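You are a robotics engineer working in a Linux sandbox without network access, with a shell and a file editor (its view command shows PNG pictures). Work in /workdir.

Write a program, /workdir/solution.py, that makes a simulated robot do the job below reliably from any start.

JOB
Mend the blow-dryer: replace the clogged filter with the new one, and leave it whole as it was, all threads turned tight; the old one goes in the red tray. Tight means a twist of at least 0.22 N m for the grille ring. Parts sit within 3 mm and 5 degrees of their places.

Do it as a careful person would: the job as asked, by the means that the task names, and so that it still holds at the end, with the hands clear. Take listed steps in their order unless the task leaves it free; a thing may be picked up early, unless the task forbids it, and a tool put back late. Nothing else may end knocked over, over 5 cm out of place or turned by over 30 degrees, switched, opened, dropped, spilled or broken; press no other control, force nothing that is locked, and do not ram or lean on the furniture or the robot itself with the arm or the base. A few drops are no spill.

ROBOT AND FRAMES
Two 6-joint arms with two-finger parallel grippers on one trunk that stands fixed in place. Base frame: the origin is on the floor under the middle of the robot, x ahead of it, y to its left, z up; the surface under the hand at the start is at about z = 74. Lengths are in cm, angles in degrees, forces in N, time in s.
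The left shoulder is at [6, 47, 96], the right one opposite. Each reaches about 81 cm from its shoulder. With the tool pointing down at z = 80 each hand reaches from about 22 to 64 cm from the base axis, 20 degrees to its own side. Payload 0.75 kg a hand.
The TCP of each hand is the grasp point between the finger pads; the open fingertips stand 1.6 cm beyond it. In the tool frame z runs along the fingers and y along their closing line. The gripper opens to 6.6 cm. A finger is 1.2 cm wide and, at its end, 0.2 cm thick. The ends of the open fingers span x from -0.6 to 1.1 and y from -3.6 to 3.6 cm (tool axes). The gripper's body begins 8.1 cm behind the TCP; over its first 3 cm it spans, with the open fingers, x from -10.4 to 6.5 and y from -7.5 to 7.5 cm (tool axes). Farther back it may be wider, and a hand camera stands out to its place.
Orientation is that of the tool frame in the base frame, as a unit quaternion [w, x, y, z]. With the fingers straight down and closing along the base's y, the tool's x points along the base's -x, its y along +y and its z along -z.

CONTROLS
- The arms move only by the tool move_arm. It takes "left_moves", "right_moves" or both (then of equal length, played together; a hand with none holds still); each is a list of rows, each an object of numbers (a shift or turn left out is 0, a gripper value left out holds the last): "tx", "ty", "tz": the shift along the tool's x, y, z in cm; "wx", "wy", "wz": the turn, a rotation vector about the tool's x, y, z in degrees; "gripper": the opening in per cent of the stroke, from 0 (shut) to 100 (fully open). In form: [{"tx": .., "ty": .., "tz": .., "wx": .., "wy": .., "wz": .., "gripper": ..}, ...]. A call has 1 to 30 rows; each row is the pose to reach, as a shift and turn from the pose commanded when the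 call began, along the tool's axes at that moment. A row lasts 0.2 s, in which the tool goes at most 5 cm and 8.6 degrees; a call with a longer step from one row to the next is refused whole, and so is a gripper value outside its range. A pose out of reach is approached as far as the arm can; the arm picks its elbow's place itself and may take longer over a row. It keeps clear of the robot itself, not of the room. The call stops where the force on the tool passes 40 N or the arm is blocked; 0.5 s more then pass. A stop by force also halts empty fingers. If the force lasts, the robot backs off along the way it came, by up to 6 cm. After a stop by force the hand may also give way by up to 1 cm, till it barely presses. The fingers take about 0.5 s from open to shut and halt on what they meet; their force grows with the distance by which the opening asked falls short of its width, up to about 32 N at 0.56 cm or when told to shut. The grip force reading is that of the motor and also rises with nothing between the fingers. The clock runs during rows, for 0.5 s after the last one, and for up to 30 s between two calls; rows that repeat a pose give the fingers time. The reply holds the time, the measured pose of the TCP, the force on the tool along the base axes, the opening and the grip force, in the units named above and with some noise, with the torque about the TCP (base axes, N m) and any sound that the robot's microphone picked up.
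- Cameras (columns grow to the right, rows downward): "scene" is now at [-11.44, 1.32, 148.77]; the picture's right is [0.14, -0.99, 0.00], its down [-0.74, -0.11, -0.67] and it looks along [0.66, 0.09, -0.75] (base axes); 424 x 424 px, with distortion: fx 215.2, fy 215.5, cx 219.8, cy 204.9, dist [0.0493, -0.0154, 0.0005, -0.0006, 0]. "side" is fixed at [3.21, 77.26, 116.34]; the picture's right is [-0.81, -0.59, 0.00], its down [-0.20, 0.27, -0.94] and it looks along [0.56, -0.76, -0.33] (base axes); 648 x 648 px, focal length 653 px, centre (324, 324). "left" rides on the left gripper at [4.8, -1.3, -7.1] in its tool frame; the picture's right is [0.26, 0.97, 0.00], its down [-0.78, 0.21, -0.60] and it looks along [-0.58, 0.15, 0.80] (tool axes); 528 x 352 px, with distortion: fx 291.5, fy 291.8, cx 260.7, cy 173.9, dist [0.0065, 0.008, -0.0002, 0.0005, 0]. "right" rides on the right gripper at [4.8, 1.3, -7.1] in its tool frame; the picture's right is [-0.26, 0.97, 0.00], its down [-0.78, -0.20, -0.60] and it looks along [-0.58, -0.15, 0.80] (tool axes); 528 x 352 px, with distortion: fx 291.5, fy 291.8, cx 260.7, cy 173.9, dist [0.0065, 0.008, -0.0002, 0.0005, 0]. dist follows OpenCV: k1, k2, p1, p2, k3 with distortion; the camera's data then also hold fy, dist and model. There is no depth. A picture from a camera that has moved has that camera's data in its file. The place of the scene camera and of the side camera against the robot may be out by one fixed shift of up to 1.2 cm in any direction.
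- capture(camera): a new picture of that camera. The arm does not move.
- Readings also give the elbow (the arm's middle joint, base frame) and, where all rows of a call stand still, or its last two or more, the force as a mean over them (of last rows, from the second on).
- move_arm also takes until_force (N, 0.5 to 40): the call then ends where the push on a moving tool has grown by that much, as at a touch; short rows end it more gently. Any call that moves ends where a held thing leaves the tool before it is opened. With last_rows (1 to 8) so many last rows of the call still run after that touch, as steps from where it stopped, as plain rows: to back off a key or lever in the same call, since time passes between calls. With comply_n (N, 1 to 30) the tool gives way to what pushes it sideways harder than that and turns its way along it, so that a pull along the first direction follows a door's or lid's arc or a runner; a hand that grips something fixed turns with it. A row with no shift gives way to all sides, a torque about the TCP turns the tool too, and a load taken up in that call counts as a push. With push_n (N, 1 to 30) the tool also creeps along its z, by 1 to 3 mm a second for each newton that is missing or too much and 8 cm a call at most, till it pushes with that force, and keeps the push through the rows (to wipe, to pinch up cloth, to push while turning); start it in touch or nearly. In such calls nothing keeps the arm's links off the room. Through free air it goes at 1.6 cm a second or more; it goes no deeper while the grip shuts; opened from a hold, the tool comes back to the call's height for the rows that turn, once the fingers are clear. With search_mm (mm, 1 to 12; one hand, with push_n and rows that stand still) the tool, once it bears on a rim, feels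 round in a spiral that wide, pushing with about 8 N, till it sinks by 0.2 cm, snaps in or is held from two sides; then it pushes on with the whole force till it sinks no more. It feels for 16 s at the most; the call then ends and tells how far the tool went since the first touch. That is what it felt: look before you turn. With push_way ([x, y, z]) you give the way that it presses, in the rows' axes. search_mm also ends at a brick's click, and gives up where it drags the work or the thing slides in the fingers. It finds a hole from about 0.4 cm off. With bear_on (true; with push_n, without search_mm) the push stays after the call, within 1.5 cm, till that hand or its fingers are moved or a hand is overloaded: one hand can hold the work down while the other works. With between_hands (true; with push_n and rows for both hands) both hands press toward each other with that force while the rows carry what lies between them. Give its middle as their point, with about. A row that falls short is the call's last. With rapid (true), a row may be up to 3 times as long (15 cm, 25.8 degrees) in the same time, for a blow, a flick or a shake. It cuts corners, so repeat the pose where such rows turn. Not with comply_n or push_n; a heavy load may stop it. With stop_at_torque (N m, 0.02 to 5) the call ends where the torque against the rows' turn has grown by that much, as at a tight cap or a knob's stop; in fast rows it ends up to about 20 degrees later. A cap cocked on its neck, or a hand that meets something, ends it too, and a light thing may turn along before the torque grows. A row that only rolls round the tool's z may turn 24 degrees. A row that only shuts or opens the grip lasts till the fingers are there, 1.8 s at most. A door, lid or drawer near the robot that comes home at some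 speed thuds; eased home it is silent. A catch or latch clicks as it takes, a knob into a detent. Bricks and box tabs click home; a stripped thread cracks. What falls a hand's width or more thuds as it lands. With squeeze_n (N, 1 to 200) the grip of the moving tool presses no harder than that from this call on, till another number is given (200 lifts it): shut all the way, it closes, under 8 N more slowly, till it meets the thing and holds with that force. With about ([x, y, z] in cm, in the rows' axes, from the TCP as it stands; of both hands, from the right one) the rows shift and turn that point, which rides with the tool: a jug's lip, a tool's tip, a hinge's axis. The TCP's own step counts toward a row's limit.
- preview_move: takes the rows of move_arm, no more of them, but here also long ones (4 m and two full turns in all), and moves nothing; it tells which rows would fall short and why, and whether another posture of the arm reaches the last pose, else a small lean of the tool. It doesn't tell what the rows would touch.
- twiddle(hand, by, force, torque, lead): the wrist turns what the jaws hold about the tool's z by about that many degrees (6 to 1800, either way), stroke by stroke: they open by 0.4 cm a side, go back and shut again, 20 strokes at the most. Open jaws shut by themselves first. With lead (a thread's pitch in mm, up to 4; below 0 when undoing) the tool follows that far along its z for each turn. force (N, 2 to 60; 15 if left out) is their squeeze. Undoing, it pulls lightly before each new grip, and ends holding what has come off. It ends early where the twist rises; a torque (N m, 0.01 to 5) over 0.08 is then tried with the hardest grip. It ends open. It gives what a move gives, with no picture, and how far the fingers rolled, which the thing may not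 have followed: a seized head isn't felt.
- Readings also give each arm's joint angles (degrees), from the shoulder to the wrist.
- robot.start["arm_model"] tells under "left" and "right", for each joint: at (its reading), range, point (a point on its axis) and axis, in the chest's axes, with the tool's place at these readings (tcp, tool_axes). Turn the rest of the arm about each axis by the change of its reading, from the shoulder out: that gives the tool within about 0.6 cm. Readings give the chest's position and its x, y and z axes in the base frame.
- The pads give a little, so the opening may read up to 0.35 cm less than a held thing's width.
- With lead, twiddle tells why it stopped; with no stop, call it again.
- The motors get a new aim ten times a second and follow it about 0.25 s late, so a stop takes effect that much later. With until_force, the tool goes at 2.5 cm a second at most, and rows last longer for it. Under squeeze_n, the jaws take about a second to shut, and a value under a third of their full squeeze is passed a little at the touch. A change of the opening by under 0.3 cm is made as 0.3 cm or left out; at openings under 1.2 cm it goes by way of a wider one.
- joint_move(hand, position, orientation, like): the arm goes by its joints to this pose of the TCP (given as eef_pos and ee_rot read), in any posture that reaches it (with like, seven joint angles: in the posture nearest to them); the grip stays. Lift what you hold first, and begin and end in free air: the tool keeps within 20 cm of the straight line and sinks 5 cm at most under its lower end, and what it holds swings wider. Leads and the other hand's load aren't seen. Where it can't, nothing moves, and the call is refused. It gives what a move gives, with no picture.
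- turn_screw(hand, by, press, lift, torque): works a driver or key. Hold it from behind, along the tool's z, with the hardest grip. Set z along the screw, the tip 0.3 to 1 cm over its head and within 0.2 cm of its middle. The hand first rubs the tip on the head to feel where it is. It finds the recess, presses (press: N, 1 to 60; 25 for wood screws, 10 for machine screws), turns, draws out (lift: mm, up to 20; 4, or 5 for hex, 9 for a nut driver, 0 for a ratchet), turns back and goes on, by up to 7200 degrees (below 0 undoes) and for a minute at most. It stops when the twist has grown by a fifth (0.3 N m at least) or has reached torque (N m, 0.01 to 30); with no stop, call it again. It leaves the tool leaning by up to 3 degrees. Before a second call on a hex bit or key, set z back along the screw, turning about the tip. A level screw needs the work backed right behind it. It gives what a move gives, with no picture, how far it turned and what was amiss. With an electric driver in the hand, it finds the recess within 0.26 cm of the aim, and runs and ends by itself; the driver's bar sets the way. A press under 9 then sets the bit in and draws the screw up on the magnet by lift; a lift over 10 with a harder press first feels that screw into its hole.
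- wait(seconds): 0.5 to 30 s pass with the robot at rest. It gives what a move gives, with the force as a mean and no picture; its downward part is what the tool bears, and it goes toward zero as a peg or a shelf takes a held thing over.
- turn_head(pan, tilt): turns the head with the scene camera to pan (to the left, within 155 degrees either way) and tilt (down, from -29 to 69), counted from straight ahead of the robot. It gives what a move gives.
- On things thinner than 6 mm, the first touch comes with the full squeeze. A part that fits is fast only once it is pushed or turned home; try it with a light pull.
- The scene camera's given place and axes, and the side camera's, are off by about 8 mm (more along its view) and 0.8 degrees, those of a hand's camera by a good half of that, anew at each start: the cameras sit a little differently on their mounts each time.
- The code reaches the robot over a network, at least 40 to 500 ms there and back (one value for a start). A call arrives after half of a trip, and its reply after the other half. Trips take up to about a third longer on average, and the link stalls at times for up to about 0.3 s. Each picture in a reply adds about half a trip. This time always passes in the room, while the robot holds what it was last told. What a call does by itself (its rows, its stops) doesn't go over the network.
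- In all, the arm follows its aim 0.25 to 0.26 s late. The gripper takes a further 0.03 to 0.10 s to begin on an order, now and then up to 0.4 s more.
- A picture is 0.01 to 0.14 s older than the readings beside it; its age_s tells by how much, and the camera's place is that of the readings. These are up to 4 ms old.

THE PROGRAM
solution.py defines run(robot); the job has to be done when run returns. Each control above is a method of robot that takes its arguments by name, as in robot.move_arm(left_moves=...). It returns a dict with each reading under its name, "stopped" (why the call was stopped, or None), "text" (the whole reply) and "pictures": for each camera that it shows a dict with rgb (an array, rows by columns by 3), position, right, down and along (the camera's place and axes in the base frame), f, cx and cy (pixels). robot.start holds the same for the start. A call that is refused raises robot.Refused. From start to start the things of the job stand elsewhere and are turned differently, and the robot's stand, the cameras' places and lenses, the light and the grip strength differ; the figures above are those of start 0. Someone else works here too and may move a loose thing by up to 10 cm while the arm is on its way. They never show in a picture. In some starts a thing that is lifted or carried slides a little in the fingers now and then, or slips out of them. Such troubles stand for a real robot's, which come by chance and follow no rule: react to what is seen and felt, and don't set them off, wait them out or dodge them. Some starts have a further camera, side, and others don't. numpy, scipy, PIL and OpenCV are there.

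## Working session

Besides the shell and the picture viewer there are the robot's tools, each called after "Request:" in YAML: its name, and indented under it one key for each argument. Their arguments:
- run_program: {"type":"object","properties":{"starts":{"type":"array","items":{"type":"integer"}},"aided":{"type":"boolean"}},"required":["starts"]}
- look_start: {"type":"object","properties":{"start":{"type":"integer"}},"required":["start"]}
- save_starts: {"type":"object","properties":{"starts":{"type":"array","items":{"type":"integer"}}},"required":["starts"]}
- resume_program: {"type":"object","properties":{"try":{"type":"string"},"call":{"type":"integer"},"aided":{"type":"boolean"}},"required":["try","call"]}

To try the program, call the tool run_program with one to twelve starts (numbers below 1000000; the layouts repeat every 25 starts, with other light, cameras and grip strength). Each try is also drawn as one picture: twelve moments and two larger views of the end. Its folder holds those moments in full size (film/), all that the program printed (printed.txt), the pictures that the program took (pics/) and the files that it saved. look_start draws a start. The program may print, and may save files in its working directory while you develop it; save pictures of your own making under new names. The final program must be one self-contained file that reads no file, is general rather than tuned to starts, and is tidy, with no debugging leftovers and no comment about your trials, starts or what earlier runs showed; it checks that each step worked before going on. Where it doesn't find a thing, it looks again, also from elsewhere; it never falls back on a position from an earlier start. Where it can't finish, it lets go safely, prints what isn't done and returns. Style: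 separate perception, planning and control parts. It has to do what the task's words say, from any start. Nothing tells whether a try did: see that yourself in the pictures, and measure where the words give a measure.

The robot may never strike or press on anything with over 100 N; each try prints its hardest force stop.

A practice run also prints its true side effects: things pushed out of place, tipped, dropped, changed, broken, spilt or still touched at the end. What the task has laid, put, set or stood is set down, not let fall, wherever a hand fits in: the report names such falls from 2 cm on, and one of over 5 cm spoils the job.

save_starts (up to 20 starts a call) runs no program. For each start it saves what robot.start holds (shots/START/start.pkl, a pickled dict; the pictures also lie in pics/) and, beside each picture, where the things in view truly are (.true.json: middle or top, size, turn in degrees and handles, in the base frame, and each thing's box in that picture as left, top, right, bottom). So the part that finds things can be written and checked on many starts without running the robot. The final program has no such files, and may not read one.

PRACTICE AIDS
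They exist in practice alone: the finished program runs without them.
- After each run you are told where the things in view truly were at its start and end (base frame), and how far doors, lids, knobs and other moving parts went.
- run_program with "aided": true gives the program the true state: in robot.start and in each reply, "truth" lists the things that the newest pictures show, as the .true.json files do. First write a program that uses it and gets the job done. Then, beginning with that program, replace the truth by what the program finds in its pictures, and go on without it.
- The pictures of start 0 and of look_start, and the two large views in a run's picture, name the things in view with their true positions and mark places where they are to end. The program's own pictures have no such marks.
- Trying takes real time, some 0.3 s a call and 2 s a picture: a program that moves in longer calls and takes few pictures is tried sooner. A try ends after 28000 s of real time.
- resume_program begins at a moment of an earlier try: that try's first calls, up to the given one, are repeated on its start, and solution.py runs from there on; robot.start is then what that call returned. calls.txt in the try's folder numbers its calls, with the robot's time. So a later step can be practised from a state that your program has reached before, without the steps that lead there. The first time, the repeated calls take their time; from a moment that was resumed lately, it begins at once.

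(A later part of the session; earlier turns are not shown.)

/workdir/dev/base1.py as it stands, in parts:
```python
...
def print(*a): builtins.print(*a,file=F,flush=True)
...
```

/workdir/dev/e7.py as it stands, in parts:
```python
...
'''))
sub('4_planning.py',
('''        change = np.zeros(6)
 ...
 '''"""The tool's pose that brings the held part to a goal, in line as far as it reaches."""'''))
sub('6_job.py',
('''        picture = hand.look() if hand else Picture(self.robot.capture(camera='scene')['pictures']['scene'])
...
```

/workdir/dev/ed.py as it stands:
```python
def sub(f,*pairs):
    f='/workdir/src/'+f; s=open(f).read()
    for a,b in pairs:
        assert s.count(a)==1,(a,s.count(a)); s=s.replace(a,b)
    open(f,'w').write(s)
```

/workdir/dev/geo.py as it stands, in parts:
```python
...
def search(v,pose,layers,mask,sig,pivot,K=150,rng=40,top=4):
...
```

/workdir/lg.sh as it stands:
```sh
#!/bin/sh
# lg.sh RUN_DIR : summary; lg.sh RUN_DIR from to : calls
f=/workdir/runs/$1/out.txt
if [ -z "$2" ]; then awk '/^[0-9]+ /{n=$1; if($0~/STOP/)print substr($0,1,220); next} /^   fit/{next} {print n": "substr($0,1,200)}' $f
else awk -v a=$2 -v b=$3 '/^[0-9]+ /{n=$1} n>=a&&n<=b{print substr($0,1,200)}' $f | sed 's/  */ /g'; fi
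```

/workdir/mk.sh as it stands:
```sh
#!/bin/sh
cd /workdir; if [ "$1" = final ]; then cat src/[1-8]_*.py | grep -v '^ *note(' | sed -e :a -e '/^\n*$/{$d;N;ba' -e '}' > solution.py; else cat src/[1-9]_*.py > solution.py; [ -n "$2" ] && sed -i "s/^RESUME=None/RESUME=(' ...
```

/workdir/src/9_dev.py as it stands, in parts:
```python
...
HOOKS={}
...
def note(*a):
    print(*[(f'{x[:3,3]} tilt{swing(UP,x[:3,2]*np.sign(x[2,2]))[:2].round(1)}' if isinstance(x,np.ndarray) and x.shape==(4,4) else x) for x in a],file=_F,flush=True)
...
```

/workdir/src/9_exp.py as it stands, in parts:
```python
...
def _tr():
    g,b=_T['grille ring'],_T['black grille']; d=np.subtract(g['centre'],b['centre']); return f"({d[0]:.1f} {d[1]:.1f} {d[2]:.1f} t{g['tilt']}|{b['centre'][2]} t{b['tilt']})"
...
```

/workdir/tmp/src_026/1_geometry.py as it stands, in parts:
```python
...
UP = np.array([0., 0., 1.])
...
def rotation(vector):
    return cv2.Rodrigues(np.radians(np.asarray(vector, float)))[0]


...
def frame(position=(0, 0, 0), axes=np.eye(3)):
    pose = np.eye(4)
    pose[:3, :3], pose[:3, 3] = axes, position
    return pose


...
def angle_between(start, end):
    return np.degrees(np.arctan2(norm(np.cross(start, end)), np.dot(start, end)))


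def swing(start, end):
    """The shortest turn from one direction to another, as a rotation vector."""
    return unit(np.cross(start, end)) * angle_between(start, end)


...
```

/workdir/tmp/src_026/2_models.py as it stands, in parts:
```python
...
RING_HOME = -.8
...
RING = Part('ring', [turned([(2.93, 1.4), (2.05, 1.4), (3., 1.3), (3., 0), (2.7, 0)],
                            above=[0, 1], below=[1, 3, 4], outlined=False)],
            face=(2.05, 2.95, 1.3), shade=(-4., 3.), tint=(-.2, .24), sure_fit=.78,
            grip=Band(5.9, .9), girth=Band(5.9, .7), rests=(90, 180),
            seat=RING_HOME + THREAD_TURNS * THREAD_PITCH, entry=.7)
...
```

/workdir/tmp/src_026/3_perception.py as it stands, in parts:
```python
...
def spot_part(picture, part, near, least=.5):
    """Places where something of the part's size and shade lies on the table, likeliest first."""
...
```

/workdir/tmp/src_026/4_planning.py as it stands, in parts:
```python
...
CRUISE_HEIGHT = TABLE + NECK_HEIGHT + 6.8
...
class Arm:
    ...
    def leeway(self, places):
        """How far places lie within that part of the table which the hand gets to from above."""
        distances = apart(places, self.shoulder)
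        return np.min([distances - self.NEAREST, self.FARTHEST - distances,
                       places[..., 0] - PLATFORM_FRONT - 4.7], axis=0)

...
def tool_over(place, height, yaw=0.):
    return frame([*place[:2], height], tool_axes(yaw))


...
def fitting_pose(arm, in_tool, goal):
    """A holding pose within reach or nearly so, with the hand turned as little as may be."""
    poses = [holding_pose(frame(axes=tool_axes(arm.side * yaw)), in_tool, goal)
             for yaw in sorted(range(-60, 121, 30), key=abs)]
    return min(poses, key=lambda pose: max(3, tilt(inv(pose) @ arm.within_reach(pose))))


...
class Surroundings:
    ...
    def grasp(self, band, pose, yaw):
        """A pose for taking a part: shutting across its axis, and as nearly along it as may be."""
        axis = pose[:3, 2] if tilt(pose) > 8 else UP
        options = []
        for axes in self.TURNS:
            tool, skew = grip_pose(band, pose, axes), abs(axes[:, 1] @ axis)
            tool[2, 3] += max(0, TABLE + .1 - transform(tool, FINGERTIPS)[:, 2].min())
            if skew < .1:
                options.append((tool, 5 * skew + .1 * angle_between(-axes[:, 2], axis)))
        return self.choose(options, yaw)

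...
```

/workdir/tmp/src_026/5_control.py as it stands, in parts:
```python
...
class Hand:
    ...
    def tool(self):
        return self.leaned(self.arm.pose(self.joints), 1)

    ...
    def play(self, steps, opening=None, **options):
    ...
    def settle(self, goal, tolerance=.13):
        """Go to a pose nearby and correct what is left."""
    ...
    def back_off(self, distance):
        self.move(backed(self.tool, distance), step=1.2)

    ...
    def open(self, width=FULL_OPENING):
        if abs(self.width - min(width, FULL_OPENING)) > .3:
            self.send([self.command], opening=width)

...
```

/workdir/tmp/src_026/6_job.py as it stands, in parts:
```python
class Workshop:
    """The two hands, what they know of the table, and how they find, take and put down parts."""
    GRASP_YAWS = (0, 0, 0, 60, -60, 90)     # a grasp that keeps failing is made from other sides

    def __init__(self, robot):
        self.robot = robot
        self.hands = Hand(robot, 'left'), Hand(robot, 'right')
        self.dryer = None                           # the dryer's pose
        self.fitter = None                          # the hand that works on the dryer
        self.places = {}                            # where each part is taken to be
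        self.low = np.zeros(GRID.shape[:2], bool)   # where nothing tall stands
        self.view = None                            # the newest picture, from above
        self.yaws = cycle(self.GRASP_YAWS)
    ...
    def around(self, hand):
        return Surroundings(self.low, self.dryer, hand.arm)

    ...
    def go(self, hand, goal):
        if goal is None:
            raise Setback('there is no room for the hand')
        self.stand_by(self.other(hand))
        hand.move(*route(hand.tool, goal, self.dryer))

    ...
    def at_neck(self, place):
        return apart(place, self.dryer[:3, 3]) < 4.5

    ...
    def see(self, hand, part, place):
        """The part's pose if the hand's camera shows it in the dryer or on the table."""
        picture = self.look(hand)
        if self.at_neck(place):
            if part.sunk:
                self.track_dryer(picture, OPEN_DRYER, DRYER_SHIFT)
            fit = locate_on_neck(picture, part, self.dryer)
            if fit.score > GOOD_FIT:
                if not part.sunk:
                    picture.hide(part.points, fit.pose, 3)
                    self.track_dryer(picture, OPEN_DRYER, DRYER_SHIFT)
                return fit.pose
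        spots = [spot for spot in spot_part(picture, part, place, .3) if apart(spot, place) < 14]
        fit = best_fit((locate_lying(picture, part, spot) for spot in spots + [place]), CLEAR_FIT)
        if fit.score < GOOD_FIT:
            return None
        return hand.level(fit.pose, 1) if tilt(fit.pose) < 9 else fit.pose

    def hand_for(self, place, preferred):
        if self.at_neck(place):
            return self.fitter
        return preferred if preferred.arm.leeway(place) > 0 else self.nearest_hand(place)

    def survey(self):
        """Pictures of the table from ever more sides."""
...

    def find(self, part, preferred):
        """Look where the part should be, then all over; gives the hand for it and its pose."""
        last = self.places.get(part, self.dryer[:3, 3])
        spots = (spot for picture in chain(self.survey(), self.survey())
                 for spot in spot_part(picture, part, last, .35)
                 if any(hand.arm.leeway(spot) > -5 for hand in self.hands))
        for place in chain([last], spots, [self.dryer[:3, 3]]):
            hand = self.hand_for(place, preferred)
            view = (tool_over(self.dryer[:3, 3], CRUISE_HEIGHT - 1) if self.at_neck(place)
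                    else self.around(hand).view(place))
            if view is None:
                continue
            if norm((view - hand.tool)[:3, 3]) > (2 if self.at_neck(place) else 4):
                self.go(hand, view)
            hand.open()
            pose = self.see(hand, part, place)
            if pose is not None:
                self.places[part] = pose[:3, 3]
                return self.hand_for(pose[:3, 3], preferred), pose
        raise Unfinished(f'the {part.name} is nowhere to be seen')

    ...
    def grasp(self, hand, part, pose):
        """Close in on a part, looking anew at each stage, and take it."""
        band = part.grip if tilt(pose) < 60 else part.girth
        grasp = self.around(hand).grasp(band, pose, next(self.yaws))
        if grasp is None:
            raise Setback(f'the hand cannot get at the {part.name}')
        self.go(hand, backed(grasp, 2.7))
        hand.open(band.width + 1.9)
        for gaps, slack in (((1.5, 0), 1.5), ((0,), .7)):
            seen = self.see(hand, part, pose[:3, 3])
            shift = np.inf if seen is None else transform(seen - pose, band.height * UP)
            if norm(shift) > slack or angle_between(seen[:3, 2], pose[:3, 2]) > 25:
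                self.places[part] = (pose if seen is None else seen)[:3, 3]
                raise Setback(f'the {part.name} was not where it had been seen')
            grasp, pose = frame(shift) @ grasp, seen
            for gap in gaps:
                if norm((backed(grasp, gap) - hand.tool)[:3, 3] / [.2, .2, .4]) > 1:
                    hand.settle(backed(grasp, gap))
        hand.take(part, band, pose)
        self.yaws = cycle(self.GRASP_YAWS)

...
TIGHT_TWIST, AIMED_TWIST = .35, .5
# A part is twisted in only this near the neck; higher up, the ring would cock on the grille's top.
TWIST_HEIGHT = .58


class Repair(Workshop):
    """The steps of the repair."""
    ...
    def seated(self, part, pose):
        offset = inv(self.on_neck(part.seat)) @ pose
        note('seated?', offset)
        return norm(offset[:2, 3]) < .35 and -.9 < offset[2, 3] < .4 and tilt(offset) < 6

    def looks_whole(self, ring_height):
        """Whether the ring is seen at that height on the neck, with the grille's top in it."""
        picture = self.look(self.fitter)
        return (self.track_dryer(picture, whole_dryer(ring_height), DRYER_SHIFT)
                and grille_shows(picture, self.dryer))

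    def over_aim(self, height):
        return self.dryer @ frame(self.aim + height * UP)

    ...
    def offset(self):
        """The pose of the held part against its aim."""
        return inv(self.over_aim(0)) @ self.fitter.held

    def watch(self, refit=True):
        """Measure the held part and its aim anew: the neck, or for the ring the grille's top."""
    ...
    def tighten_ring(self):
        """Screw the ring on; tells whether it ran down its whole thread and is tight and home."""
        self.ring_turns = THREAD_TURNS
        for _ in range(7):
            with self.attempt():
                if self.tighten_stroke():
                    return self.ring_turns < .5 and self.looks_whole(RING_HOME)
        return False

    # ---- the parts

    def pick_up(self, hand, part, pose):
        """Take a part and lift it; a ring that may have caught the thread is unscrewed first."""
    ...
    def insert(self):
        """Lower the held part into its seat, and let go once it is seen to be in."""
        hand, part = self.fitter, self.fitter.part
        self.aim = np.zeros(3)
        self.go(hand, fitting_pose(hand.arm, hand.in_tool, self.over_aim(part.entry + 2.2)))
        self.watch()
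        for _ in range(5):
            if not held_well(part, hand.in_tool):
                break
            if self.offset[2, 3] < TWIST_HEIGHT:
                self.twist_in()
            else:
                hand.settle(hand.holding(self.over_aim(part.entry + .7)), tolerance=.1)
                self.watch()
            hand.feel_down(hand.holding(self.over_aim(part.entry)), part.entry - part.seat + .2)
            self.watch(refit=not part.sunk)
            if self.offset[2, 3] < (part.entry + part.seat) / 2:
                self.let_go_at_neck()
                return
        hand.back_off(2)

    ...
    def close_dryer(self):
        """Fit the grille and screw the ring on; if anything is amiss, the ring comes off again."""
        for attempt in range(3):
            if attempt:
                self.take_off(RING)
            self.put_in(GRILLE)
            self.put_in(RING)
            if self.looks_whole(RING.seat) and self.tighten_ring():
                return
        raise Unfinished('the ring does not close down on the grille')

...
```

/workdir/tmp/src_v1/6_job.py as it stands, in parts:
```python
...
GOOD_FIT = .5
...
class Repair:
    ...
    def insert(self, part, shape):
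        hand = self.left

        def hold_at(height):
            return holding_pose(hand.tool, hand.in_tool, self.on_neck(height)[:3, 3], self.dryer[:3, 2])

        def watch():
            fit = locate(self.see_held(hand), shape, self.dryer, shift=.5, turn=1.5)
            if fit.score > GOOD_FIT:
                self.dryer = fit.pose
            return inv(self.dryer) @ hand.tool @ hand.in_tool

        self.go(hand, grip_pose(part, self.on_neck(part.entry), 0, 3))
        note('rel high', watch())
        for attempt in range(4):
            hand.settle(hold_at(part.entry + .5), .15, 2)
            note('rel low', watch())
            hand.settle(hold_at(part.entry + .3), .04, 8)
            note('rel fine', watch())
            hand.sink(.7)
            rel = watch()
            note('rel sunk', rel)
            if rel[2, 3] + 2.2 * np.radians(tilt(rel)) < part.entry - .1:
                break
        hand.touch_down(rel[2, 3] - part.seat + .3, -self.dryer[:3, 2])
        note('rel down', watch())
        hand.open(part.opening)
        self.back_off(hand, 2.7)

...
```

Request:
resume_program:
  try: "028_start466"
  call: 250
  aided: true

```text
start 466: the program ran to its end; ended at 434 s after 22 calls; force stops 0; side effects: none; picture: runs/031_start466/film.png
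truly, at the start (base frame, cm): new filter middle [48.0, 21.6, 75.2], turned 98.0 degrees; black grille middle [48.1, 10.0, 89.1], turned -90.0 degrees; grille ring middle [48.1, 10.0, 88.4], turned -90.0 degrees; scrap top [50.1, -18.0, 74.4], turned -90.0 degrees; cream dryer housing middle [48.1, 4.4, 81.7], turned -90.0 degrees; wood-handled spoon middle [35.1, 6.0, 74.4], turned -82.0 degrees; red tray middle [50.1, -18.0, 75.3], turned -90.0 degrees; leaflet middle [68.8, 12.7, 87.3], turned -86.0 degrees
truly, at the end (base frame, cm): new filter middle [49.1, 9.8, 88.7], turned 52.0 degrees; black grille middle [49.1, 9.7, 89.4], turned -176.0 degrees; grille ring middle [49.1, 9.7, 89.9], turned -27.0 degrees; clogged filter middle [30.8, -2.9, 75.2], turned -91.0 degrees; scrap top [50.1, -18.0, 74.4], turned -90.0 degrees; cream dryer housing middle [48.2, 4.3, 81.8], turned -93.0 degrees; leaflet middle [68.8, 12.7, 87.3], turned -86.0 degrees; wood-handled spoon middle [35.1, 6.0, 74.4], turned -82.0 degrees; red tray middle [50.1, -18.0, 75.3], turned -90.0 degrees
262 (0.0 0.0 0.4 t10|89.7 t4) -3.0 5.99
265 (0.0 -0.1 0.4 t6|89.5 t6) 6.6
266 (0.0 -0.1 0.4 t6|89.5 t6) 8.3 5.96
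267 (0.0 -0.1 0.4 t6|89.5 t7) 12.3 5.92
268 (0.0 -0.1 0.4 t6|89.5 t7) 12.9 5.92
269 (0.0 0.0 0.4 t7|89.4 t7) 13.2 5.92
turn 270 (0.0 0.0 0.5 t4|89.4 t7) 17.7 5.77
turn 271 (0.0 0.0 0.5 t6|89.4 t7) 10.2 5.74
(0.0 0.0 0.5 t7|89.4 t5)
```

```bash
cd /workdir; cp tmp/exp028.py src/9_exp.py; cat >> src/9_exp.py <<'E'
def U0(self):
    hand=self.fitter
    self.watch(); print('off',self.offset[:3,3],swing(UP,self.offset[:3,2]))
    hand.back_off(2); print(_tr())
HOOKS[247]=U0
E
./mk.sh 028_start466 246;  ./lg.sh 023_start215 | grep -n "rel" | tail -14 | cut -c1-120
```

```text
1714 solution.py
22:153: rel [ 0.04 -0.06  1.96] tilt[0.5 0.3] aim [0. 0. 0.] [ 0.47 -0.04  3.21] tilt[2.2 1.8]
23:156: rel [-0.02 -0.09  0.37] tilt[ 0.6 -0.6] aim [0. 0. 0.] [ 0.47 -0.04  3.21] tilt[2.1 1.8]
24:159: rel [-0.09  0.04 -0.55] tilt[0.6 1.3] aim [0. 0. 0.] [ 0.49 -0.05  3.2 ] tilt[2.4 2.4]
31:191: rel [-0.22  0.06  2.35] tilt[0.3 0.3] aim [-0.07  0.02  0.  ] [ 0.29 -0.03  1.87] tilt[0.7 0.8]
32:195: rel [0.07 0.11 1.55] tilt[-0.2 -0.5] aim [-0.04  0.03  0.  ] [ 0.29 -0.03  1.87] tilt[0.7 0.8]
33:198: rel [ 0.18 -0.09  0.83] tilt[-0.3  1.4] aim [-0.04  0.03  0.  ] [ 0.31 -0.02  1.87] tilt[0.6 2.5]
34:201: rel [-0.01 -0.08  0.68] tilt[2.9 8.3] aim [-0.04  0.03  0.  ] [ 0.42 -0.02  1.85] tilt[0.8 8.8]
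35:204: rel [-0.06  0.1   2.54] tilt[0.8 3.2] aim [0.   0.01 0.  ] [ 0.47 -0.02  1.83] tilt[ 1.  11.4]
36:206: rel [0.13 0.03 1.2 ] tilt[0.7 0.1] aim [-0.03 -0.    0.  ] [ 0.47 -0.02  1.83] tilt[ 1.  11.4]
37:209: rel [-0.02  0.09  0.83] tilt[0.2 4. ] aim [-0.03 -0.    0.  ] [ 0.53 -0.03  1.78] tilt[ 1.6 15.1]
38:211: rel [-0.02  0.    0.5 ] tilt[6.1 7.2] aim [-0.03 -0.    0.  ] [ 0.57 -0.04  1.72] tilt[ 1.9 18.5]
55:372: rel [-0.03  0.04  2.82] tilt[0.2 0.9] aim [0. 0. 0.] [ 0.39 -0.03  2.03] tilt[1.1 0.3]
56:376: rel [ 0.05 -0.04  1.38] tilt[-0.1 -0.7] aim [0. 0. 0.] [ 0.4  -0.03  2.02] tilt[1.1 0.5]
57:381: rel [ 0.06 -0.05  0.09] tilt[0.2 2. ] aim [0. 0. 0.] [ 0.43 -0.04  2.02] tilt[1.5 2.3]
```

Request:
resume_program:
  try: "028_start466"
  call: 246
  aided: true

```text
start 466: the program ran to its end; ended at 387 s after 2 calls; force stops 0; side effects: hd ring is still touched; picture: runs/032_start466/film.png
truly, at the start (base frame, cm): new filter middle [48.0, 21.6, 75.2], turned 98.0 degrees; black grille middle [48.1, 10.0, 89.1], turned -90.0 degrees; grille ring middle [48.1, 10.0, 88.4], turned -90.0 degrees; scrap top [50.1, -18.0, 74.4], turned -90.0 degrees; cream dryer housing middle [48.1, 4.4, 81.7], turned -90.0 degrees; wood-handled spoon middle [35.1, 6.0, 74.4], turned -82.0 degrees; red tray middle [50.1, -18.0, 75.3], turned -90.0 degrees; leaflet middle [68.8, 12.7, 87.3], turned -86.0 degrees
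truly, at the end (base frame, cm): new filter middle [48.8, 9.8, 88.7], turned 52.0 degrees; black grille middle [48.8, 9.6, 89.4], turned -92.0 degrees; grille ring middle [48.6, 9.2, 91.7], turned 55.0 degrees; clogged filter middle [30.8, -2.9, 75.2], turned -91.0 degrees; scrap top [50.1, -18.0, 74.4], turned -90.0 degrees; cream dryer housing middle [48.1, 4.3, 81.8], turned -92.0 degrees; leaflet middle [68.8, 12.7, 87.3], turned -86.0 degrees; wood-handled spoon middle [35.1, 6.0, 74.4], turned -82.0 degrees; red tray middle [50.1, -18.0, 75.3], turned -90.0 degrees
off [ 0.15 -0.05  0.53] [ 2.51 -7.91  0.  ]
(-0.2 -0.4 2.2 t7|89.4 t4)
```

```bash
cd /workdir/dev && python - <<'E'
from ed import sub
sub('6_job.py',
("""        if fit.score < GOOD_FIT:
            return None
        return hand.level""","""        if fit.score < GOOD_FIT or self.at_neck(fit.pose[:3, 3]):
            return None
        return hand.level"""),
("""    def find(self, part, preferred):
        \"\"\"Look where the part should be, then all over; gives the hand for it and its pose.\"\"\"
        last = self.places.get(part, self.dryer[:3, 3])
        spots = (spot for picture in chain(self.survey(), self.survey())
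                 for spot in spot_part(picture, part, last, .35)
                 if any(hand.arm.leeway(spot) > -5 for hand in self.hands))
        for place in chain([last], spots, [self.dryer[:3, 3]]):
            hand = self.hand_for(place, preferred)
            view = (tool_over(self.dryer[:3, 3], CRUISE_HEIGHT - 1) if self.at_neck(place)
                    else self.around(hand).view(place))
            if view is None:
                continue
            if norm((view - hand.tool)[:3, 3]) > (2 if self.at_neck(place) else 4):
                self.go(hand, view)
            hand.open()
            pose = self.see(hand, part, place)
""","""    def spots(self, part, near):
        \"\"\"Places within reach where the pictures of a survey show something like the part.\"\"\"
        for picture in self.survey():
            for spot in spot_part(picture, part, near, .35):
                if any(hand.arm.leeway(spot) > -5 for hand in self.hands):
                    yield spot

    def find(self, part, preferred):
        \"\"\"Look where the part should be, then all over; gives the hand for it and its pose.\"\"\"
        neck, yaws = self.dryer[:3, 3], cycle(self.VIEW_YAWS)
        last = self.places.get(part, neck)
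        for place in chain([last], self.spots(part, last), [neck] * 3, self.spots(part, last)):
            hand = self.hand_for(place, preferred)
            if self.at_neck(place):
                view = tool_over(self.dryer[:3, 3], CRUISE_HEIGHT - 1, next(yaws))
                slack = 2 if angle_between(view[:3, 0], hand.tool[:3, 0]) < 25 else 0
            else:
                view, slack = self.around(hand).view(place), 4
            if view is None:
                continue
            if norm((view - hand.tool)[:3, 3]) > slack:
                self.go(hand, view)
            hand.open()
            pose = self.see(hand, part, place)
"""),
("""from other sides
""","""from other sides
    VIEW_YAWS = (0, 100, -100)              # and so is a look at the neck
"""),
("""        if grasp is None:
            raise Setback""","""        if grasp is None:
            del self.places[part]
            raise Setback"""),
("""# A part is twisted in only this near the neck; higher up, the ring would cock on the grille's top.
TWIST_HEIGHT = .58
""","""# A part is twisted in only this near the neck; higher up, the ring would jam on the grille's top.
TWIST_HEIGHT = .58
"""),
("""            if self.offset[2, 3] < TWIST_HEIGHT:
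""","""            if self.offset[2, 3] + part.face[0] * norm(self.offset[:2, 2]) < TWIST_HEIGHT:
"""),
("""                    return self.ring_turns < .5 and self.looks_whole(RING_HOME)
        return False
""","""                    return self.ring_turns < .5 and self.looks_whole(RING_HOME)
                continue
            if not self.seated(RING, self.find(RING, self.fitter)[1]):
                break
        return False
"""),
("for attempt in range(3):","for attempt in range(4):"))
sub('4_planning.py',("""                options.append((tool, 5 * skew + .1 * angle_between(-axes[:, 2], axis)))
""","""                slant, toward_camera = angle_between(-axes[:, 2], axis), axes[:, 0] @ axis
                options.append((tool, 5 * skew + .1 * slant - toward_camera))
"""))
E
cd /workdir; cat > src/9_exp.py <<'E'

_insert=Repair.insert
_N=[2]
def _exp(self):
    hand,part=self.fitter,self.fitter.part
    if part is not RING or not _N[0]: return _insert(self)
    _N[0]-=1
    rng=np.random.default_rng(int(abs(hand.tool[:3,3]).sum()*1000))
    off=rotation(rng.uniform(0,360)*UP)@[rng.uniform(.15,.7 if _N[0] else 1.6),0,0]
    self.go(hand, frame(off)@fitting_pose(hand.arm, hand.in_tool, self.over_aim(part.entry + 2.2)))
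    if _N[0]: hand.settle(frame(off*.5-1.5*UP)@fitting_pose(hand.arm, hand.in_tool, self.over_aim(part.entry + 2.2)))
    note('DEV DROP',off)
    hand.play([hand.command]*2,opening=hand.width+1)
Repair.insert=_exp
E
./mk.sh
```

```text
1705 solution.py
```

Request:
run_program:
  starts: [406,309,436,469,466,455,477,413]
  aided: true

```text
start 406: the program ran to its end; ended at 1298 s after 709 calls; force stops 0; side effects: hd ring on the floor; picture: runs/033_start406/film.png
truly, at the start (base frame, cm): new filter middle [54.9, 31.7, 75.2], turned 99.0 degrees; black grille middle [53.1, 15.0, 89.1], turned -90.0 degrees; grille ring middle [53.1, 15.0, 88.4], turned -90.0 degrees; scrap top [55.1, -13.0, 74.4], turned -90.0 degrees; cream dryer housing middle [53.1, 9.4, 81.7], turned -90.0 degrees; wood-handled spoon middle [40.1, 11.0, 74.4], turned -82.0 degrees; red tray middle [55.1, -13.0, 75.3], turned -90.0 degrees
truly, at the end (base frame, cm): new filter middle [53.4, 15.1, 88.7], turned 101.0 degrees; black grille middle [53.4, 15.0, 89.4], turned -31.0 degrees; grille ring middle [-128.9, -309.7, 3.0], turned -135.0 degrees; clogged filter middle [32.0, -2.9, 75.2], turned -92.0 degrees; scrap top [55.1, -13.0, 74.4], turned -90.0 degrees; cream dryer housing middle [53.1, 9.5, 82.0], turned -91.0 degrees; wood-handled spoon middle [40.1, 11.0, 74.4], turned -82.0 degrees; red tray middle [55.1, -13.0, 75.3], turned -90.0 degrees
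Setback: the grille was not where it had been seen.
Setback: the ring slipped out of the fingers.
Setback: the ring slipped out of the fingers.
Setback: the hand cannot get at the ring.
Setback: the hand cannot get at the ring.
Setback: the hand cannot get at the ring.
Setback: the ring was not where it had been seen.
Setback: the hand cannot get at the ring.
Stopped: the ring is nowhere to be seen. Not done: fit the grille and tighten the ring, put the clogged filter in the tray.

start 309: the program ran to its end; ended at 528 s after 317 calls; force stops 0; side effects: none; picture: runs/033_start309/film.png
truly, at the start (base frame, cm): new filter middle [58.7, 27.0, 75.2], turned -107.0 degrees; black grille middle [53.1, 15.0, 89.1], turned -90.0 degrees; grille ring middle [53.1, 15.0, 88.4], turned -90.0 degrees; scrap top [55.1, -13.0, 74.4], turned -90.0 degrees; wood-handled spoon middle [40.1, 11.0, 74.4], turned -82.0 degrees; cream dryer housing middle [53.1, 9.4, 81.7], turned -90.0 degrees; red tray middle [55.1, -13.0, 75.3], turned -90.0 degrees
truly, at the end (base frame, cm): new filter middle [53.1, 14.9, 88.7], turned 135.0 degrees; black grille middle [53.1, 14.8, 89.4], turned -104.0 degrees; grille ring middle [52.5, 14.2, 89.7], turned -62.0 degrees; clogged filter middle [38.7, 3.2, 75.2], turned -85.0 degrees; scrap top [55.1, -13.0, 74.4], turned -90.0 degrees; cream dryer housing middle [53.1, 9.4, 81.9], turned -90.0 degrees; wood-handled spoon middle [40.1, 11.0, 74.4], turned -82.0 degrees; red tray middle [55.1, -13.0, 75.3], turned -90.0 degrees
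Setback: the clogged filter slipped out of the fingers.
Setback: the new filter was not where it had been seen.
Setback: the ring slipped out of the fingers.
Setback: the ring slipped out of the fingers.
Setback: the ring was not where it had been seen.
Setback: the ring was not where it had been seen.
Setback: the hand cannot get at the ring.
Setback: the ring was not where it had been seen.
Setback: the ring was not where it had been seen.
Setback: the ring was not where it had been seen.
Setback: the ring was not where it had been seen.
Setback: the ring was not where it had been seen.
Setback: the ring was not where it had been seen.
Setback: the ring was not where it had been seen.
Setback: the ring was not where it had been seen.
Setback: the ring was not where it had been seen.
Setback: the ring was not where it had been seen.
Setback: the ring was not where it had been seen.
Stopped: the ring did not get to its place. Not done: fit the grille and tighten the ring, put the clogged filter in the tray.

start 436: the program ran to its end; ended at 985 s after 531 calls; force stops 0; side effects: hd ring on the floor; picture: runs/033_start436/film.png
truly, at the start (base frame, cm): new filter middle [52.7, 35.5, 75.2], turned -11.0 degrees; black grille middle [53.1, 15.0, 89.1], turned -90.0 degrees; grille ring middle [53.1, 15.0, 88.4], turned -90.0 degrees; scrap top [55.1, -13.0, 74.4], turned -90.0 degrees; wood-handled spoon middle [40.1, 11.0, 74.4], turned -82.0 degrees; cream dryer housing middle [53.1, 9.4, 81.7], turned -90.0 degrees; red tray middle [55.1, -13.0, 75.3], turned -90.0 degrees
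truly, at the end (base frame, cm): new filter middle [53.5, 14.7, 88.7], turned 79.0 degrees; black grille middle [53.6, 14.7, 89.4], turned 131.0 degrees; grille ring middle [83.6, -454.4, 3.0], turned 78.0 degrees; clogged filter middle [32.6, -2.6, 75.2], turned -90.0 degrees; scrap top [55.1, -13.0, 74.4], turned -90.0 degrees; cream dryer housing middle [53.1, 9.3, 81.8], turned -91.0 degrees; wood-handled spoon middle [40.1, 11.0, 74.4], turned -82.0 degrees; red tray middle [55.1, -13.0, 75.3], turned -90.0 degrees
Setback: the fingers missed the grille.
Setback: the ring slipped out of the fingers.
Setback: the ring slipped out of the fingers.
Setback: the ring was not where it had been seen.
Stopped: the ring is nowhere to be seen. Not done: fit the grille and tighten the ring, put the clogged filter in the tray.

start 469: the program ran to its end; ended at 2194 s after 1023 calls; force stops 0; side effects: none; picture: runs/033_start469/film.png
truly, at the start (base frame, cm): new filter middle [41.1, 20.1, 75.2], turned 22.0 degrees; black grille middle [53.1, 15.0, 89.1], turned -90.0 degrees; grille ring middle [53.1, 15.0, 88.4], turned -90.0 degrees; scrap top [55.1, -13.0, 74.4], turned -90.0 degrees; cream dryer housing middle [53.1, 9.4, 81.7], turned -90.0 degrees; wood-handled spoon middle [40.1, 11.0, 74.4], turned -82.0 degrees; leaflet middle [74.0, 23.8, 87.3], turned -80.0 degrees; red tray middle [55.1, -13.0, 75.3], turned -90.0 degrees
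truly, at the end (base frame, cm): new filter middle [53.5, 14.9, 88.7], turned -3.0 degrees; black grille middle [53.5, 14.9, 89.4], turned 67.0 degrees; grille ring middle [54.2, 15.2, 89.8], turned 173.0 degrees; clogged filter middle [31.2, -2.5, 75.2], turned -89.0 degrees; scrap top [55.1, -13.0, 74.4], turned -90.0 degrees; cream dryer housing middle [53.2, 9.4, 81.9], turned -91.0 degrees; wood-handled spoon middle [40.1, 11.0, 74.4], turned -82.0 degrees; red tray middle [55.1, -13.0, 75.3], turned -90.0 degrees
Setback: the ring slipped out of the fingers.
Setback: the ring slipped out of the fingers.
Setback: the ring was not where it had been seen.
Setback: the ring was not where it had been seen.
Setback: the hand cannot get at the ring.
Setback: the hand cannot get at the ring.
Setback: the hand cannot get at the ring.
Setback: the ring was not where it had been seen.
Setback: the ring was not where it had been seen.
Setback: the hand cannot get at the ring.
Setback: the ring was not where it had been seen.
Setback: the hand cannot get at the ring.
Setback: the ring was not where it had been seen.
Setback: the hand cannot get at the ring.
Setback: the ring was not where it had been seen.
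Setback: the hand cannot get at the ring.
Stopped: the ring did not get to its place. Not done: fit the grille and tighten the ring, put the clogged filter in the tray.

start 466: the program ran to its end; ended at 632 s after 387 calls; force stops 0; side effects: none; picture: runs/033_start466/film.png
truly, at the start (base frame, cm): new filter middle [48.0, 21.6, 75.2], turned 98.0 degrees; black grille middle [48.1, 10.0, 89.1], turned -90.0 degrees; grille ring middle [48.1, 10.0, 88.4], turned -90.0 degrees; scrap top [50.1, -18.0, 74.4], turned -90.0 degrees; cream dryer housing middle [48.1, 4.4, 81.7], turned -90.0 degrees; wood-handled spoon middle [35.1, 6.0, 74.4], turned -82.0 degrees; red tray middle [50.1, -18.0, 75.3], turned -90.0 degrees; leaflet middle [68.8, 12.7, 87.3], turned -86.0 degrees
truly, at the end (base frame, cm): new filter middle [48.6, 9.8, 88.7], turned 46.0 degrees; black grille middle [48.7, 9.8, 89.4], turned -113.0 degrees; grille ring middle [56.1, 11.5, 74.7], turned 41.0 degrees; clogged filter middle [30.7, -2.9, 75.2], turned -91.0 degrees; scrap top [50.1, -18.0, 74.4], turned -90.0 degrees; red tray middle [50.1, -18.0, 75.3], turned -90.0 degrees; cream dryer housing middle [48.1, 4.4, 81.8], turned -92.0 degrees; wood-handled spoon middle [35.1, 6.0, 74.4], turned -82.0 degrees
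Setback: the ring slipped out of the fingers.
Setback: the ring was not where it had been seen.
Setback: the ring was not where it had been seen.
Setback: the ring was not where it had been seen.
Setback: the ring was not where it had been seen.
Setback: the ring was not where it had been seen.
Setback: the ring was not where it had been seen.
Setback: the ring was not where it had been seen.
Setback: the ring was not where it had been seen.
Setback: the ring was not where it had been seen.
Setback: the ring was not where it had been seen.
Setback: the ring slipped out of the fingers.
Setback: the hand cannot get at the ring.
Setback: the hand cannot get at the ring.
Setback: the hand cannot get at the ring.
Stopped: the ring did not get to its place. Not done: fit the grille and tighten the ring, put the clogged filter in the tray.

start 455: the program ran to its end; ended at 1862 s after 1002 calls; force stops 0; side effects: hd ring on the floor; picture: runs/033_start455/film.png
truly, at the start (base frame, cm): new filter middle [42.8, 24.8, 75.2], turned -15.0 degrees; black grille middle [48.1, 10.0, 89.1], turned -90.0 degrees; grille ring middle [48.1, 10.0, 88.4], turned -90.0 degrees; scrap top [50.1, -18.0, 74.4], turned -90.0 degrees; cream dryer housing middle [48.1, 4.4, 81.7], turned -90.0 degrees; red tray middle [50.1, -18.0, 75.3], turned -90.0 degrees; wood-handled spoon middle [35.1, 6.0, 74.4], turned -82.0 degrees
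truly, at the end (base frame, cm): new filter middle [48.2, 9.8, 88.7], turned -13.0 degrees; black grille middle [48.3, 9.9, 89.4], turned -111.0 degrees; grille ring middle [23.5, 83.4, 0.7], turned 38.0 degrees; clogged filter middle [31.2, -3.2, 75.2], turned -90.0 degrees; scrap top [50.1, -18.0, 74.4], turned -90.0 degrees; red tray middle [50.1, -18.0, 75.3], turned -90.0 degrees; cream dryer housing middle [48.1, 4.4, 81.9], turned -91.0 degrees; wood-handled spoon middle [35.1, 6.0, 74.4], turned -82.0 degrees
Setback: the ring slipped out of the fingers.
Setback: the ring slipped out of the fingers.
Setback: the fingers missed the ring.
Setback: the hand cannot get at the ring.
Setback: the hand cannot get at the ring.
Setback: the ring was not where it had been seen.
Setback: the fingers missed the ring.
Stopped: the ring is nowhere to be seen. Not done: fit the grille and tighten the ring, put the clogged filter in the tray.

start 477: the program ran to its end; ended at 875 s after 428 calls; force stops 0; side effects: none; picture: runs/033_start477/film.png
truly, at the start (base frame, cm): new filter middle [31.8, 30.4, 75.2], turned 17.0 degrees; black grille middle [48.1, 10.0, 89.1], turned -90.0 degrees; grille ring middle [48.1, 10.0, 88.4], turned -90.0 degrees; scrap top [50.1, -18.0, 74.4], turned -90.0 degrees; cream dryer housing middle [48.1, 4.4, 81.7], turned -90.0 degrees; wood-handled spoon middle [35.1, 6.0, 74.4], turned -82.0 degrees; red tray middle [50.1, -18.0, 75.3], turned -90.0 degrees
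truly, at the end (base frame, cm): new filter middle [48.4, 9.8, 88.7], turned 22.0 degrees; black grille middle [48.6, 9.7, 89.4], turned -91.0 degrees; grille ring middle [61.1, 2.8, 76.6], turned -46.0 degrees; clogged filter middle [31.3, -3.5, 75.2], turned -91.0 degrees; scrap top [50.1, -18.0, 74.4], turned -90.0 degrees; red tray middle [50.1, -18.0, 75.3], turned -90.0 degrees; cream dryer housing middle [48.2, 4.4, 81.8], turned -91.0 degrees; wood-handled spoon middle [35.1, 6.0, 74.4], turned -82.0 degrees
Setback: the ring slipped out of the fingers.
Setback: the ring slipped out of the fingers.
Setback: the ring was not where it had been seen.
Setback: the ring was not where it had been seen.
Setback: the ring was not where it had been seen.
Setback: the ring was not where it had been seen.
Setback: the ring was not where it had been seen.
Setback: the hand cannot get at the ring.
Setback: the ring was not where it had been seen.
Setback: the ring was not where it had been seen.
Setback: the ring was not where it had been seen.
Setback: the ring was not where it had been seen.
Setback: the ring was not where it had been seen.
Setback: the hand cannot get at the ring.
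Setback: the ring was not where it had been seen.
Setback: the ring was not where it had been seen.
Stopped: the ring did not get to its place. Not done: fit the grille and tighten the ring, put the clogged filter in the tray.

start 413: the program ran to its end; ended at 599 s after 355 calls; force stops 0; side effects: none; picture: runs/033_start413/film.png
truly, at the start (base frame, cm): new filter middle [26.5, 28.1, 75.2], turned 38.0 degrees; black grille middle [48.1, 20.0, 89.1], turned -90.0 degrees; grille ring middle [48.1, 20.0, 88.4], turned -90.0 degrees; scrap top [50.1, -8.0, 74.4], turned -90.0 degrees; cream dryer housing middle [48.1, 14.4, 81.7], turned -90.0 degrees; red tray middle [50.1, -8.0, 75.3], turned -90.0 degrees; wood-handled spoon middle [35.1, 16.0, 74.4], turned -82.0 degrees
truly, at the end (base frame, cm): new filter middle [48.2, 20.0, 88.7], turned 33.0 degrees; black grille middle [48.2, 19.9, 89.4], turned -149.0 degrees; grille ring middle [48.2, 19.9, 88.7], turned 51.0 degrees; clogged filter middle [49.1, -8.0, 75.6], turned -89.0 degrees; scrap top [50.1, -8.0, 74.4], turned -90.0 degrees; cream dryer housing middle [48.1, 14.4, 81.9], turned -90.0 degrees; wood-handled spoon middle [35.1, 16.0, 74.4], turned -82.0 degrees; leaflet middle [68.5, 26.5, 87.3], turned -89.0 degrees; red tray middle [50.1, -8.0, 75.3], turned -90.0 degrees
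Setback: the ring slipped out of the fingers.
Setback: the ring slipped out of the fingers.
Setback: the ring was not where it had been seen.
Setback: the ring was not where it had been seen.
The dryer is mended, and the clogged filter lies in the tray.
```

```bash
cd /workdir; cat > dev/ringlog.py <<'E'
import sys,re,glob
for d in sorted(glob.glob(f'/workdir/runs/{sys.argv[1]}*')):
    print('==',d[-8:]); on=False;last='';n=0;cnt=0;shown=''
    for l in open(d+'/out.txt'):
        m=re.match(r'(\d+) \d+ (\S+)',l)
        if m:
            n=m[1]; g=re.search(r'gr(\[.*?\])y\S+?t(\d+)',l); b=re.search(r'bl(\[.*?\])y\S+?t(\d+)',l); q=re.search(r'q6 (\S+)',l)[1]
            if g and b: last='(%.1f %.1f %.1f t%s)'%(*[x-y for x,y in zip(eval(g[1]),eval(b[1]))],g[2])
            elif g: last=g[1].replace(',','')+'t'+g[2]
            if on and m[2].endswith('>take'): print(f'{n}:take w'+l.split(' w ')[1].split()[0],last,end=' ')
            continue
        if l.startswith('DEV'): on=True; print(f'\n{n}:DROP',end=' ')
        elif on and l.startswith('seated'):
            v=[float(x) for x in re.findall(r'-?\d+\.\d*',l)]; print(f'{n}:q{float(q):.0f}',last if last!=shown else '','saw[%.1f %.1f %.1f|%.0f %.0f]'%tuple(v),end=' '); shown=last; cnt+=1
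        elif on and l.startswith('SETB'): print('!'+('moved' if 'not where' in l else 'noreach' if 'cannot get' in l else 'slip' if 'slipped' in l else 'miss' if 'missed' in l else l[8:-1]),end=' ')
        elif on and l.startswith('lift test'): print('lift',l.split()[2],end=' ')
        if cnt>int(sys.argv[2]): break
    print()
E
python dev/ringlog.py 033 7
```

```text
== start309

227:DROP !slip 232:q33 (0.1 0.1 0.5 t16) saw[-0.0 -0.1 1.0|-5 16] 243:take w5.96 (0.3 0.0 0.9 t16) lift True 
249:DROP !slip 253:q34 (-0.6 -0.6 0.3 t35) saw[-0.5 -0.8 0.8|-18 -14] !moved 257:q34  saw[-0.4 -0.8 0.5|-21 -13] !moved 269:q9 [52.5 14.2 89.7]t35 saw[17.2 18.2 -12.5|88 5] !noreach 272:q33 (-0.6 -0.6 0.3 t35) saw[-0.5 -0.5 0.7|15 -16] !moved 276:q34  saw[-0.4 -0.8 0.5|-19 -16] !moved 280:q34 [52.5 14.2 89.7]t35 saw[-0.5 -0.8 0.7|-20 -12] !moved 284:q33 (-0.6 -0.6 0.3 t35) saw[-0.4 -0.8 0.5|-22 -13] 
== start406

196:DROP !slip 200:q31 [53.5 15.1 89.8]t11 saw[0.1 -0.1 0.8|-7 -2] 210:take w5.94 (0.0 0.1 0.5 t9) lift True 223:q25 [38.8 24.7 74.7]t0 saw[-13.8 10.2 -14.6|4 -4] 230:take w5.97 [38.8 24.6 74.7]t0 
233:DROP !slip 316:q133 (0.1 -1.3 2.6 t5) saw[-9.2 -5.0 -12.4|-85 -9] !noreach 406:q133  saw[-9.2 -5.0 -12.4|-84 -9] !noreach 496:q133  saw[-8.9 -5.0 -12.3|-85 -10] !noreach 512:q63  saw[-21.0 -17.7 -13.6|69 41] !moved 529:q-100  saw[-31.7 4.6 -13.1|-76 -45] !noreach 
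== start413

185:DROP !slip 189:q38 (-0.1 0.0 0.4 t13) saw[-0.1 -0.1 1.0|-0 -12] 197:take w5.88 (-0.1 0.0 0.5 t13) lift True 
203:DROP !slip 208:q36 (-1.3 -0.1 0.4 t40) saw[-0.9 0.0 1.2|4 -38] !moved 213:q36  saw[-1.3 0.0 0.9|3 -6] 219:take w5.82 (-1.0 0.1 0.5 t37) lift True 239:q117 [34.5 30.9 74.7]t0 saw[-13.3 9.0 -14.6|-6 -0] !moved 243:q42  saw[-12.8 11.1 -14.8|-2 -1] 251:take w5.96 [34.4 30.9 74.7]t0 275:q37 (0.1 0.0 -0.3 t2) saw[-0.1 -0.0 0.3|-0 1] 287:take w5.96 (-0.1 0.0 -0.3 t2) 301:take w5.94 (0.0 0.0 -0.5 t2) 315:take w5.89 (0.0 0.0 -0.7 t1) 343:take w1.06 (0.0 0.0 -0.7 t1) 
== start436

232:DROP !slip 236:q35 (0.0 -0.6 0.4 t32) saw[0.1 -0.1 0.9|29 3] 245:take w5.93 (-0.1 -0.5 0.4 t32) lift True 259:q37 [40.6 23.3 74.7]t0 saw[-13.2 7.2 -15.0|-3 -0] 268:take w5.89 [40.6 23.3 74.7]t0 
271:DROP !slip 359:q134 (-1.0 -1.6 2.8 t3) saw[-9.0 -5.9 -11.2|-85 -19] !moved 
== start455

180:DROP !slip 184:q41 (-0.1 0.1 0.6 t10) saw[-0.0 -0.1 1.1|-10 -2] 196:take w5.94 (0.0 0.1 0.7 t10) lift True 
201:DROP !slip 290:q-58 (0.6 1.7 0.2 t48) saw[0.6 1.7 0.6|-8 -9] 299:take w5.25 (1.3 2.7 -0.8 t67) !miss 386:q141 (1.3 3.0 -1.3 t75) saw[-9.2 -5.7 -11.6|-83 -16] !noreach 470:q141  saw[-9.2 -5.8 -11.8|84 -20] !noreach 552:q142  saw[-0.4 -0.4 0.5|-14 19] !moved 643:q-58  saw[-0.0 0.1 0.2|-1 1] 656:take w5.21 (1.3 3.0 -1.3 t75) !miss 743:q141  saw[-9.1 -5.3 -11.3|-80 -17] 831:q41  saw[-0.0 0.0 -0.0|-0 2] 
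== start466

189:DROP !slip 193:q41 (0.6 0.2 0.4 t31) saw[0.1 0.1 1.0|-14 26] !moved 207:q41  saw[0.0 0.1 1.0|-14 24] !moved 218:q42  saw[-0.0 0.0 1.0|-12 24] !moved 230:q42  saw[-0.1 -0.0 1.1|-12 24] !moved 241:q42  saw[0.1 0.1 1.2|-12 26] !moved 256:q42  saw[0.1 0.1 1.0|-14 26] !moved 267:q42  saw[-0.1 -0.0 1.2|-12 24] !moved 278:q42  saw[-0.1 -0.0 1.2|-12 24] 
== start469

191:DROP !slip 195:q36 (0.0 0.1 0.4 t15) saw[0.1 -0.1 0.8|-10 -2] 210:take w5.99 (0.0 0.1 0.4 t14) lift True 
216:DROP !slip 221:q35 (0.7 0.3 0.4 t36) saw[0.3 0.1 1.3|-12 33] !moved 294:q56  saw[-21.8 -19.8 -13.8|-32 -24] !moved 347:q8  saw[11.0 13.2 -12.0|81 7] !noreach 398:q9  saw[10.6 13.1 -11.7|82 9] !noreach 449:q8  saw[10.8 13.1 -12.1|82 9] !noreach 476:q49  saw[-9.0 -5.7 -12.5|-56 56] !moved 548:q56  saw[-21.7 -19.7 -14.1|-31 -23] 
== start477

167:DROP !slip 172:q40 (-0.2 0.0 0.5 t13) saw[-0.1 -0.0 1.0|-0 -13] 182:take w5.9 (-0.2 0.0 0.5 t12) lift True 
188:DROP !slip 191:q39 (1.3 -0.4 2.1 t0) saw[-0.0 0.2 0.2|14 11] !moved 230:q47  saw[-11.5 -1.7 -12.2|74 30] !moved 234:q161  saw[-8.4 -3.8 -11.2|-70 33] !moved 248:q9  saw[15.3 23.5 -10.7|-86 -13] !moved 253:q10  saw[15.6 23.5 -10.6|-84 -16] !moved 258:q8  saw[17.9 25.3 -10.6|-90 -3] !noreach 261:q39  saw[0.4 -0.6 -0.1|-16 -1] 
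```

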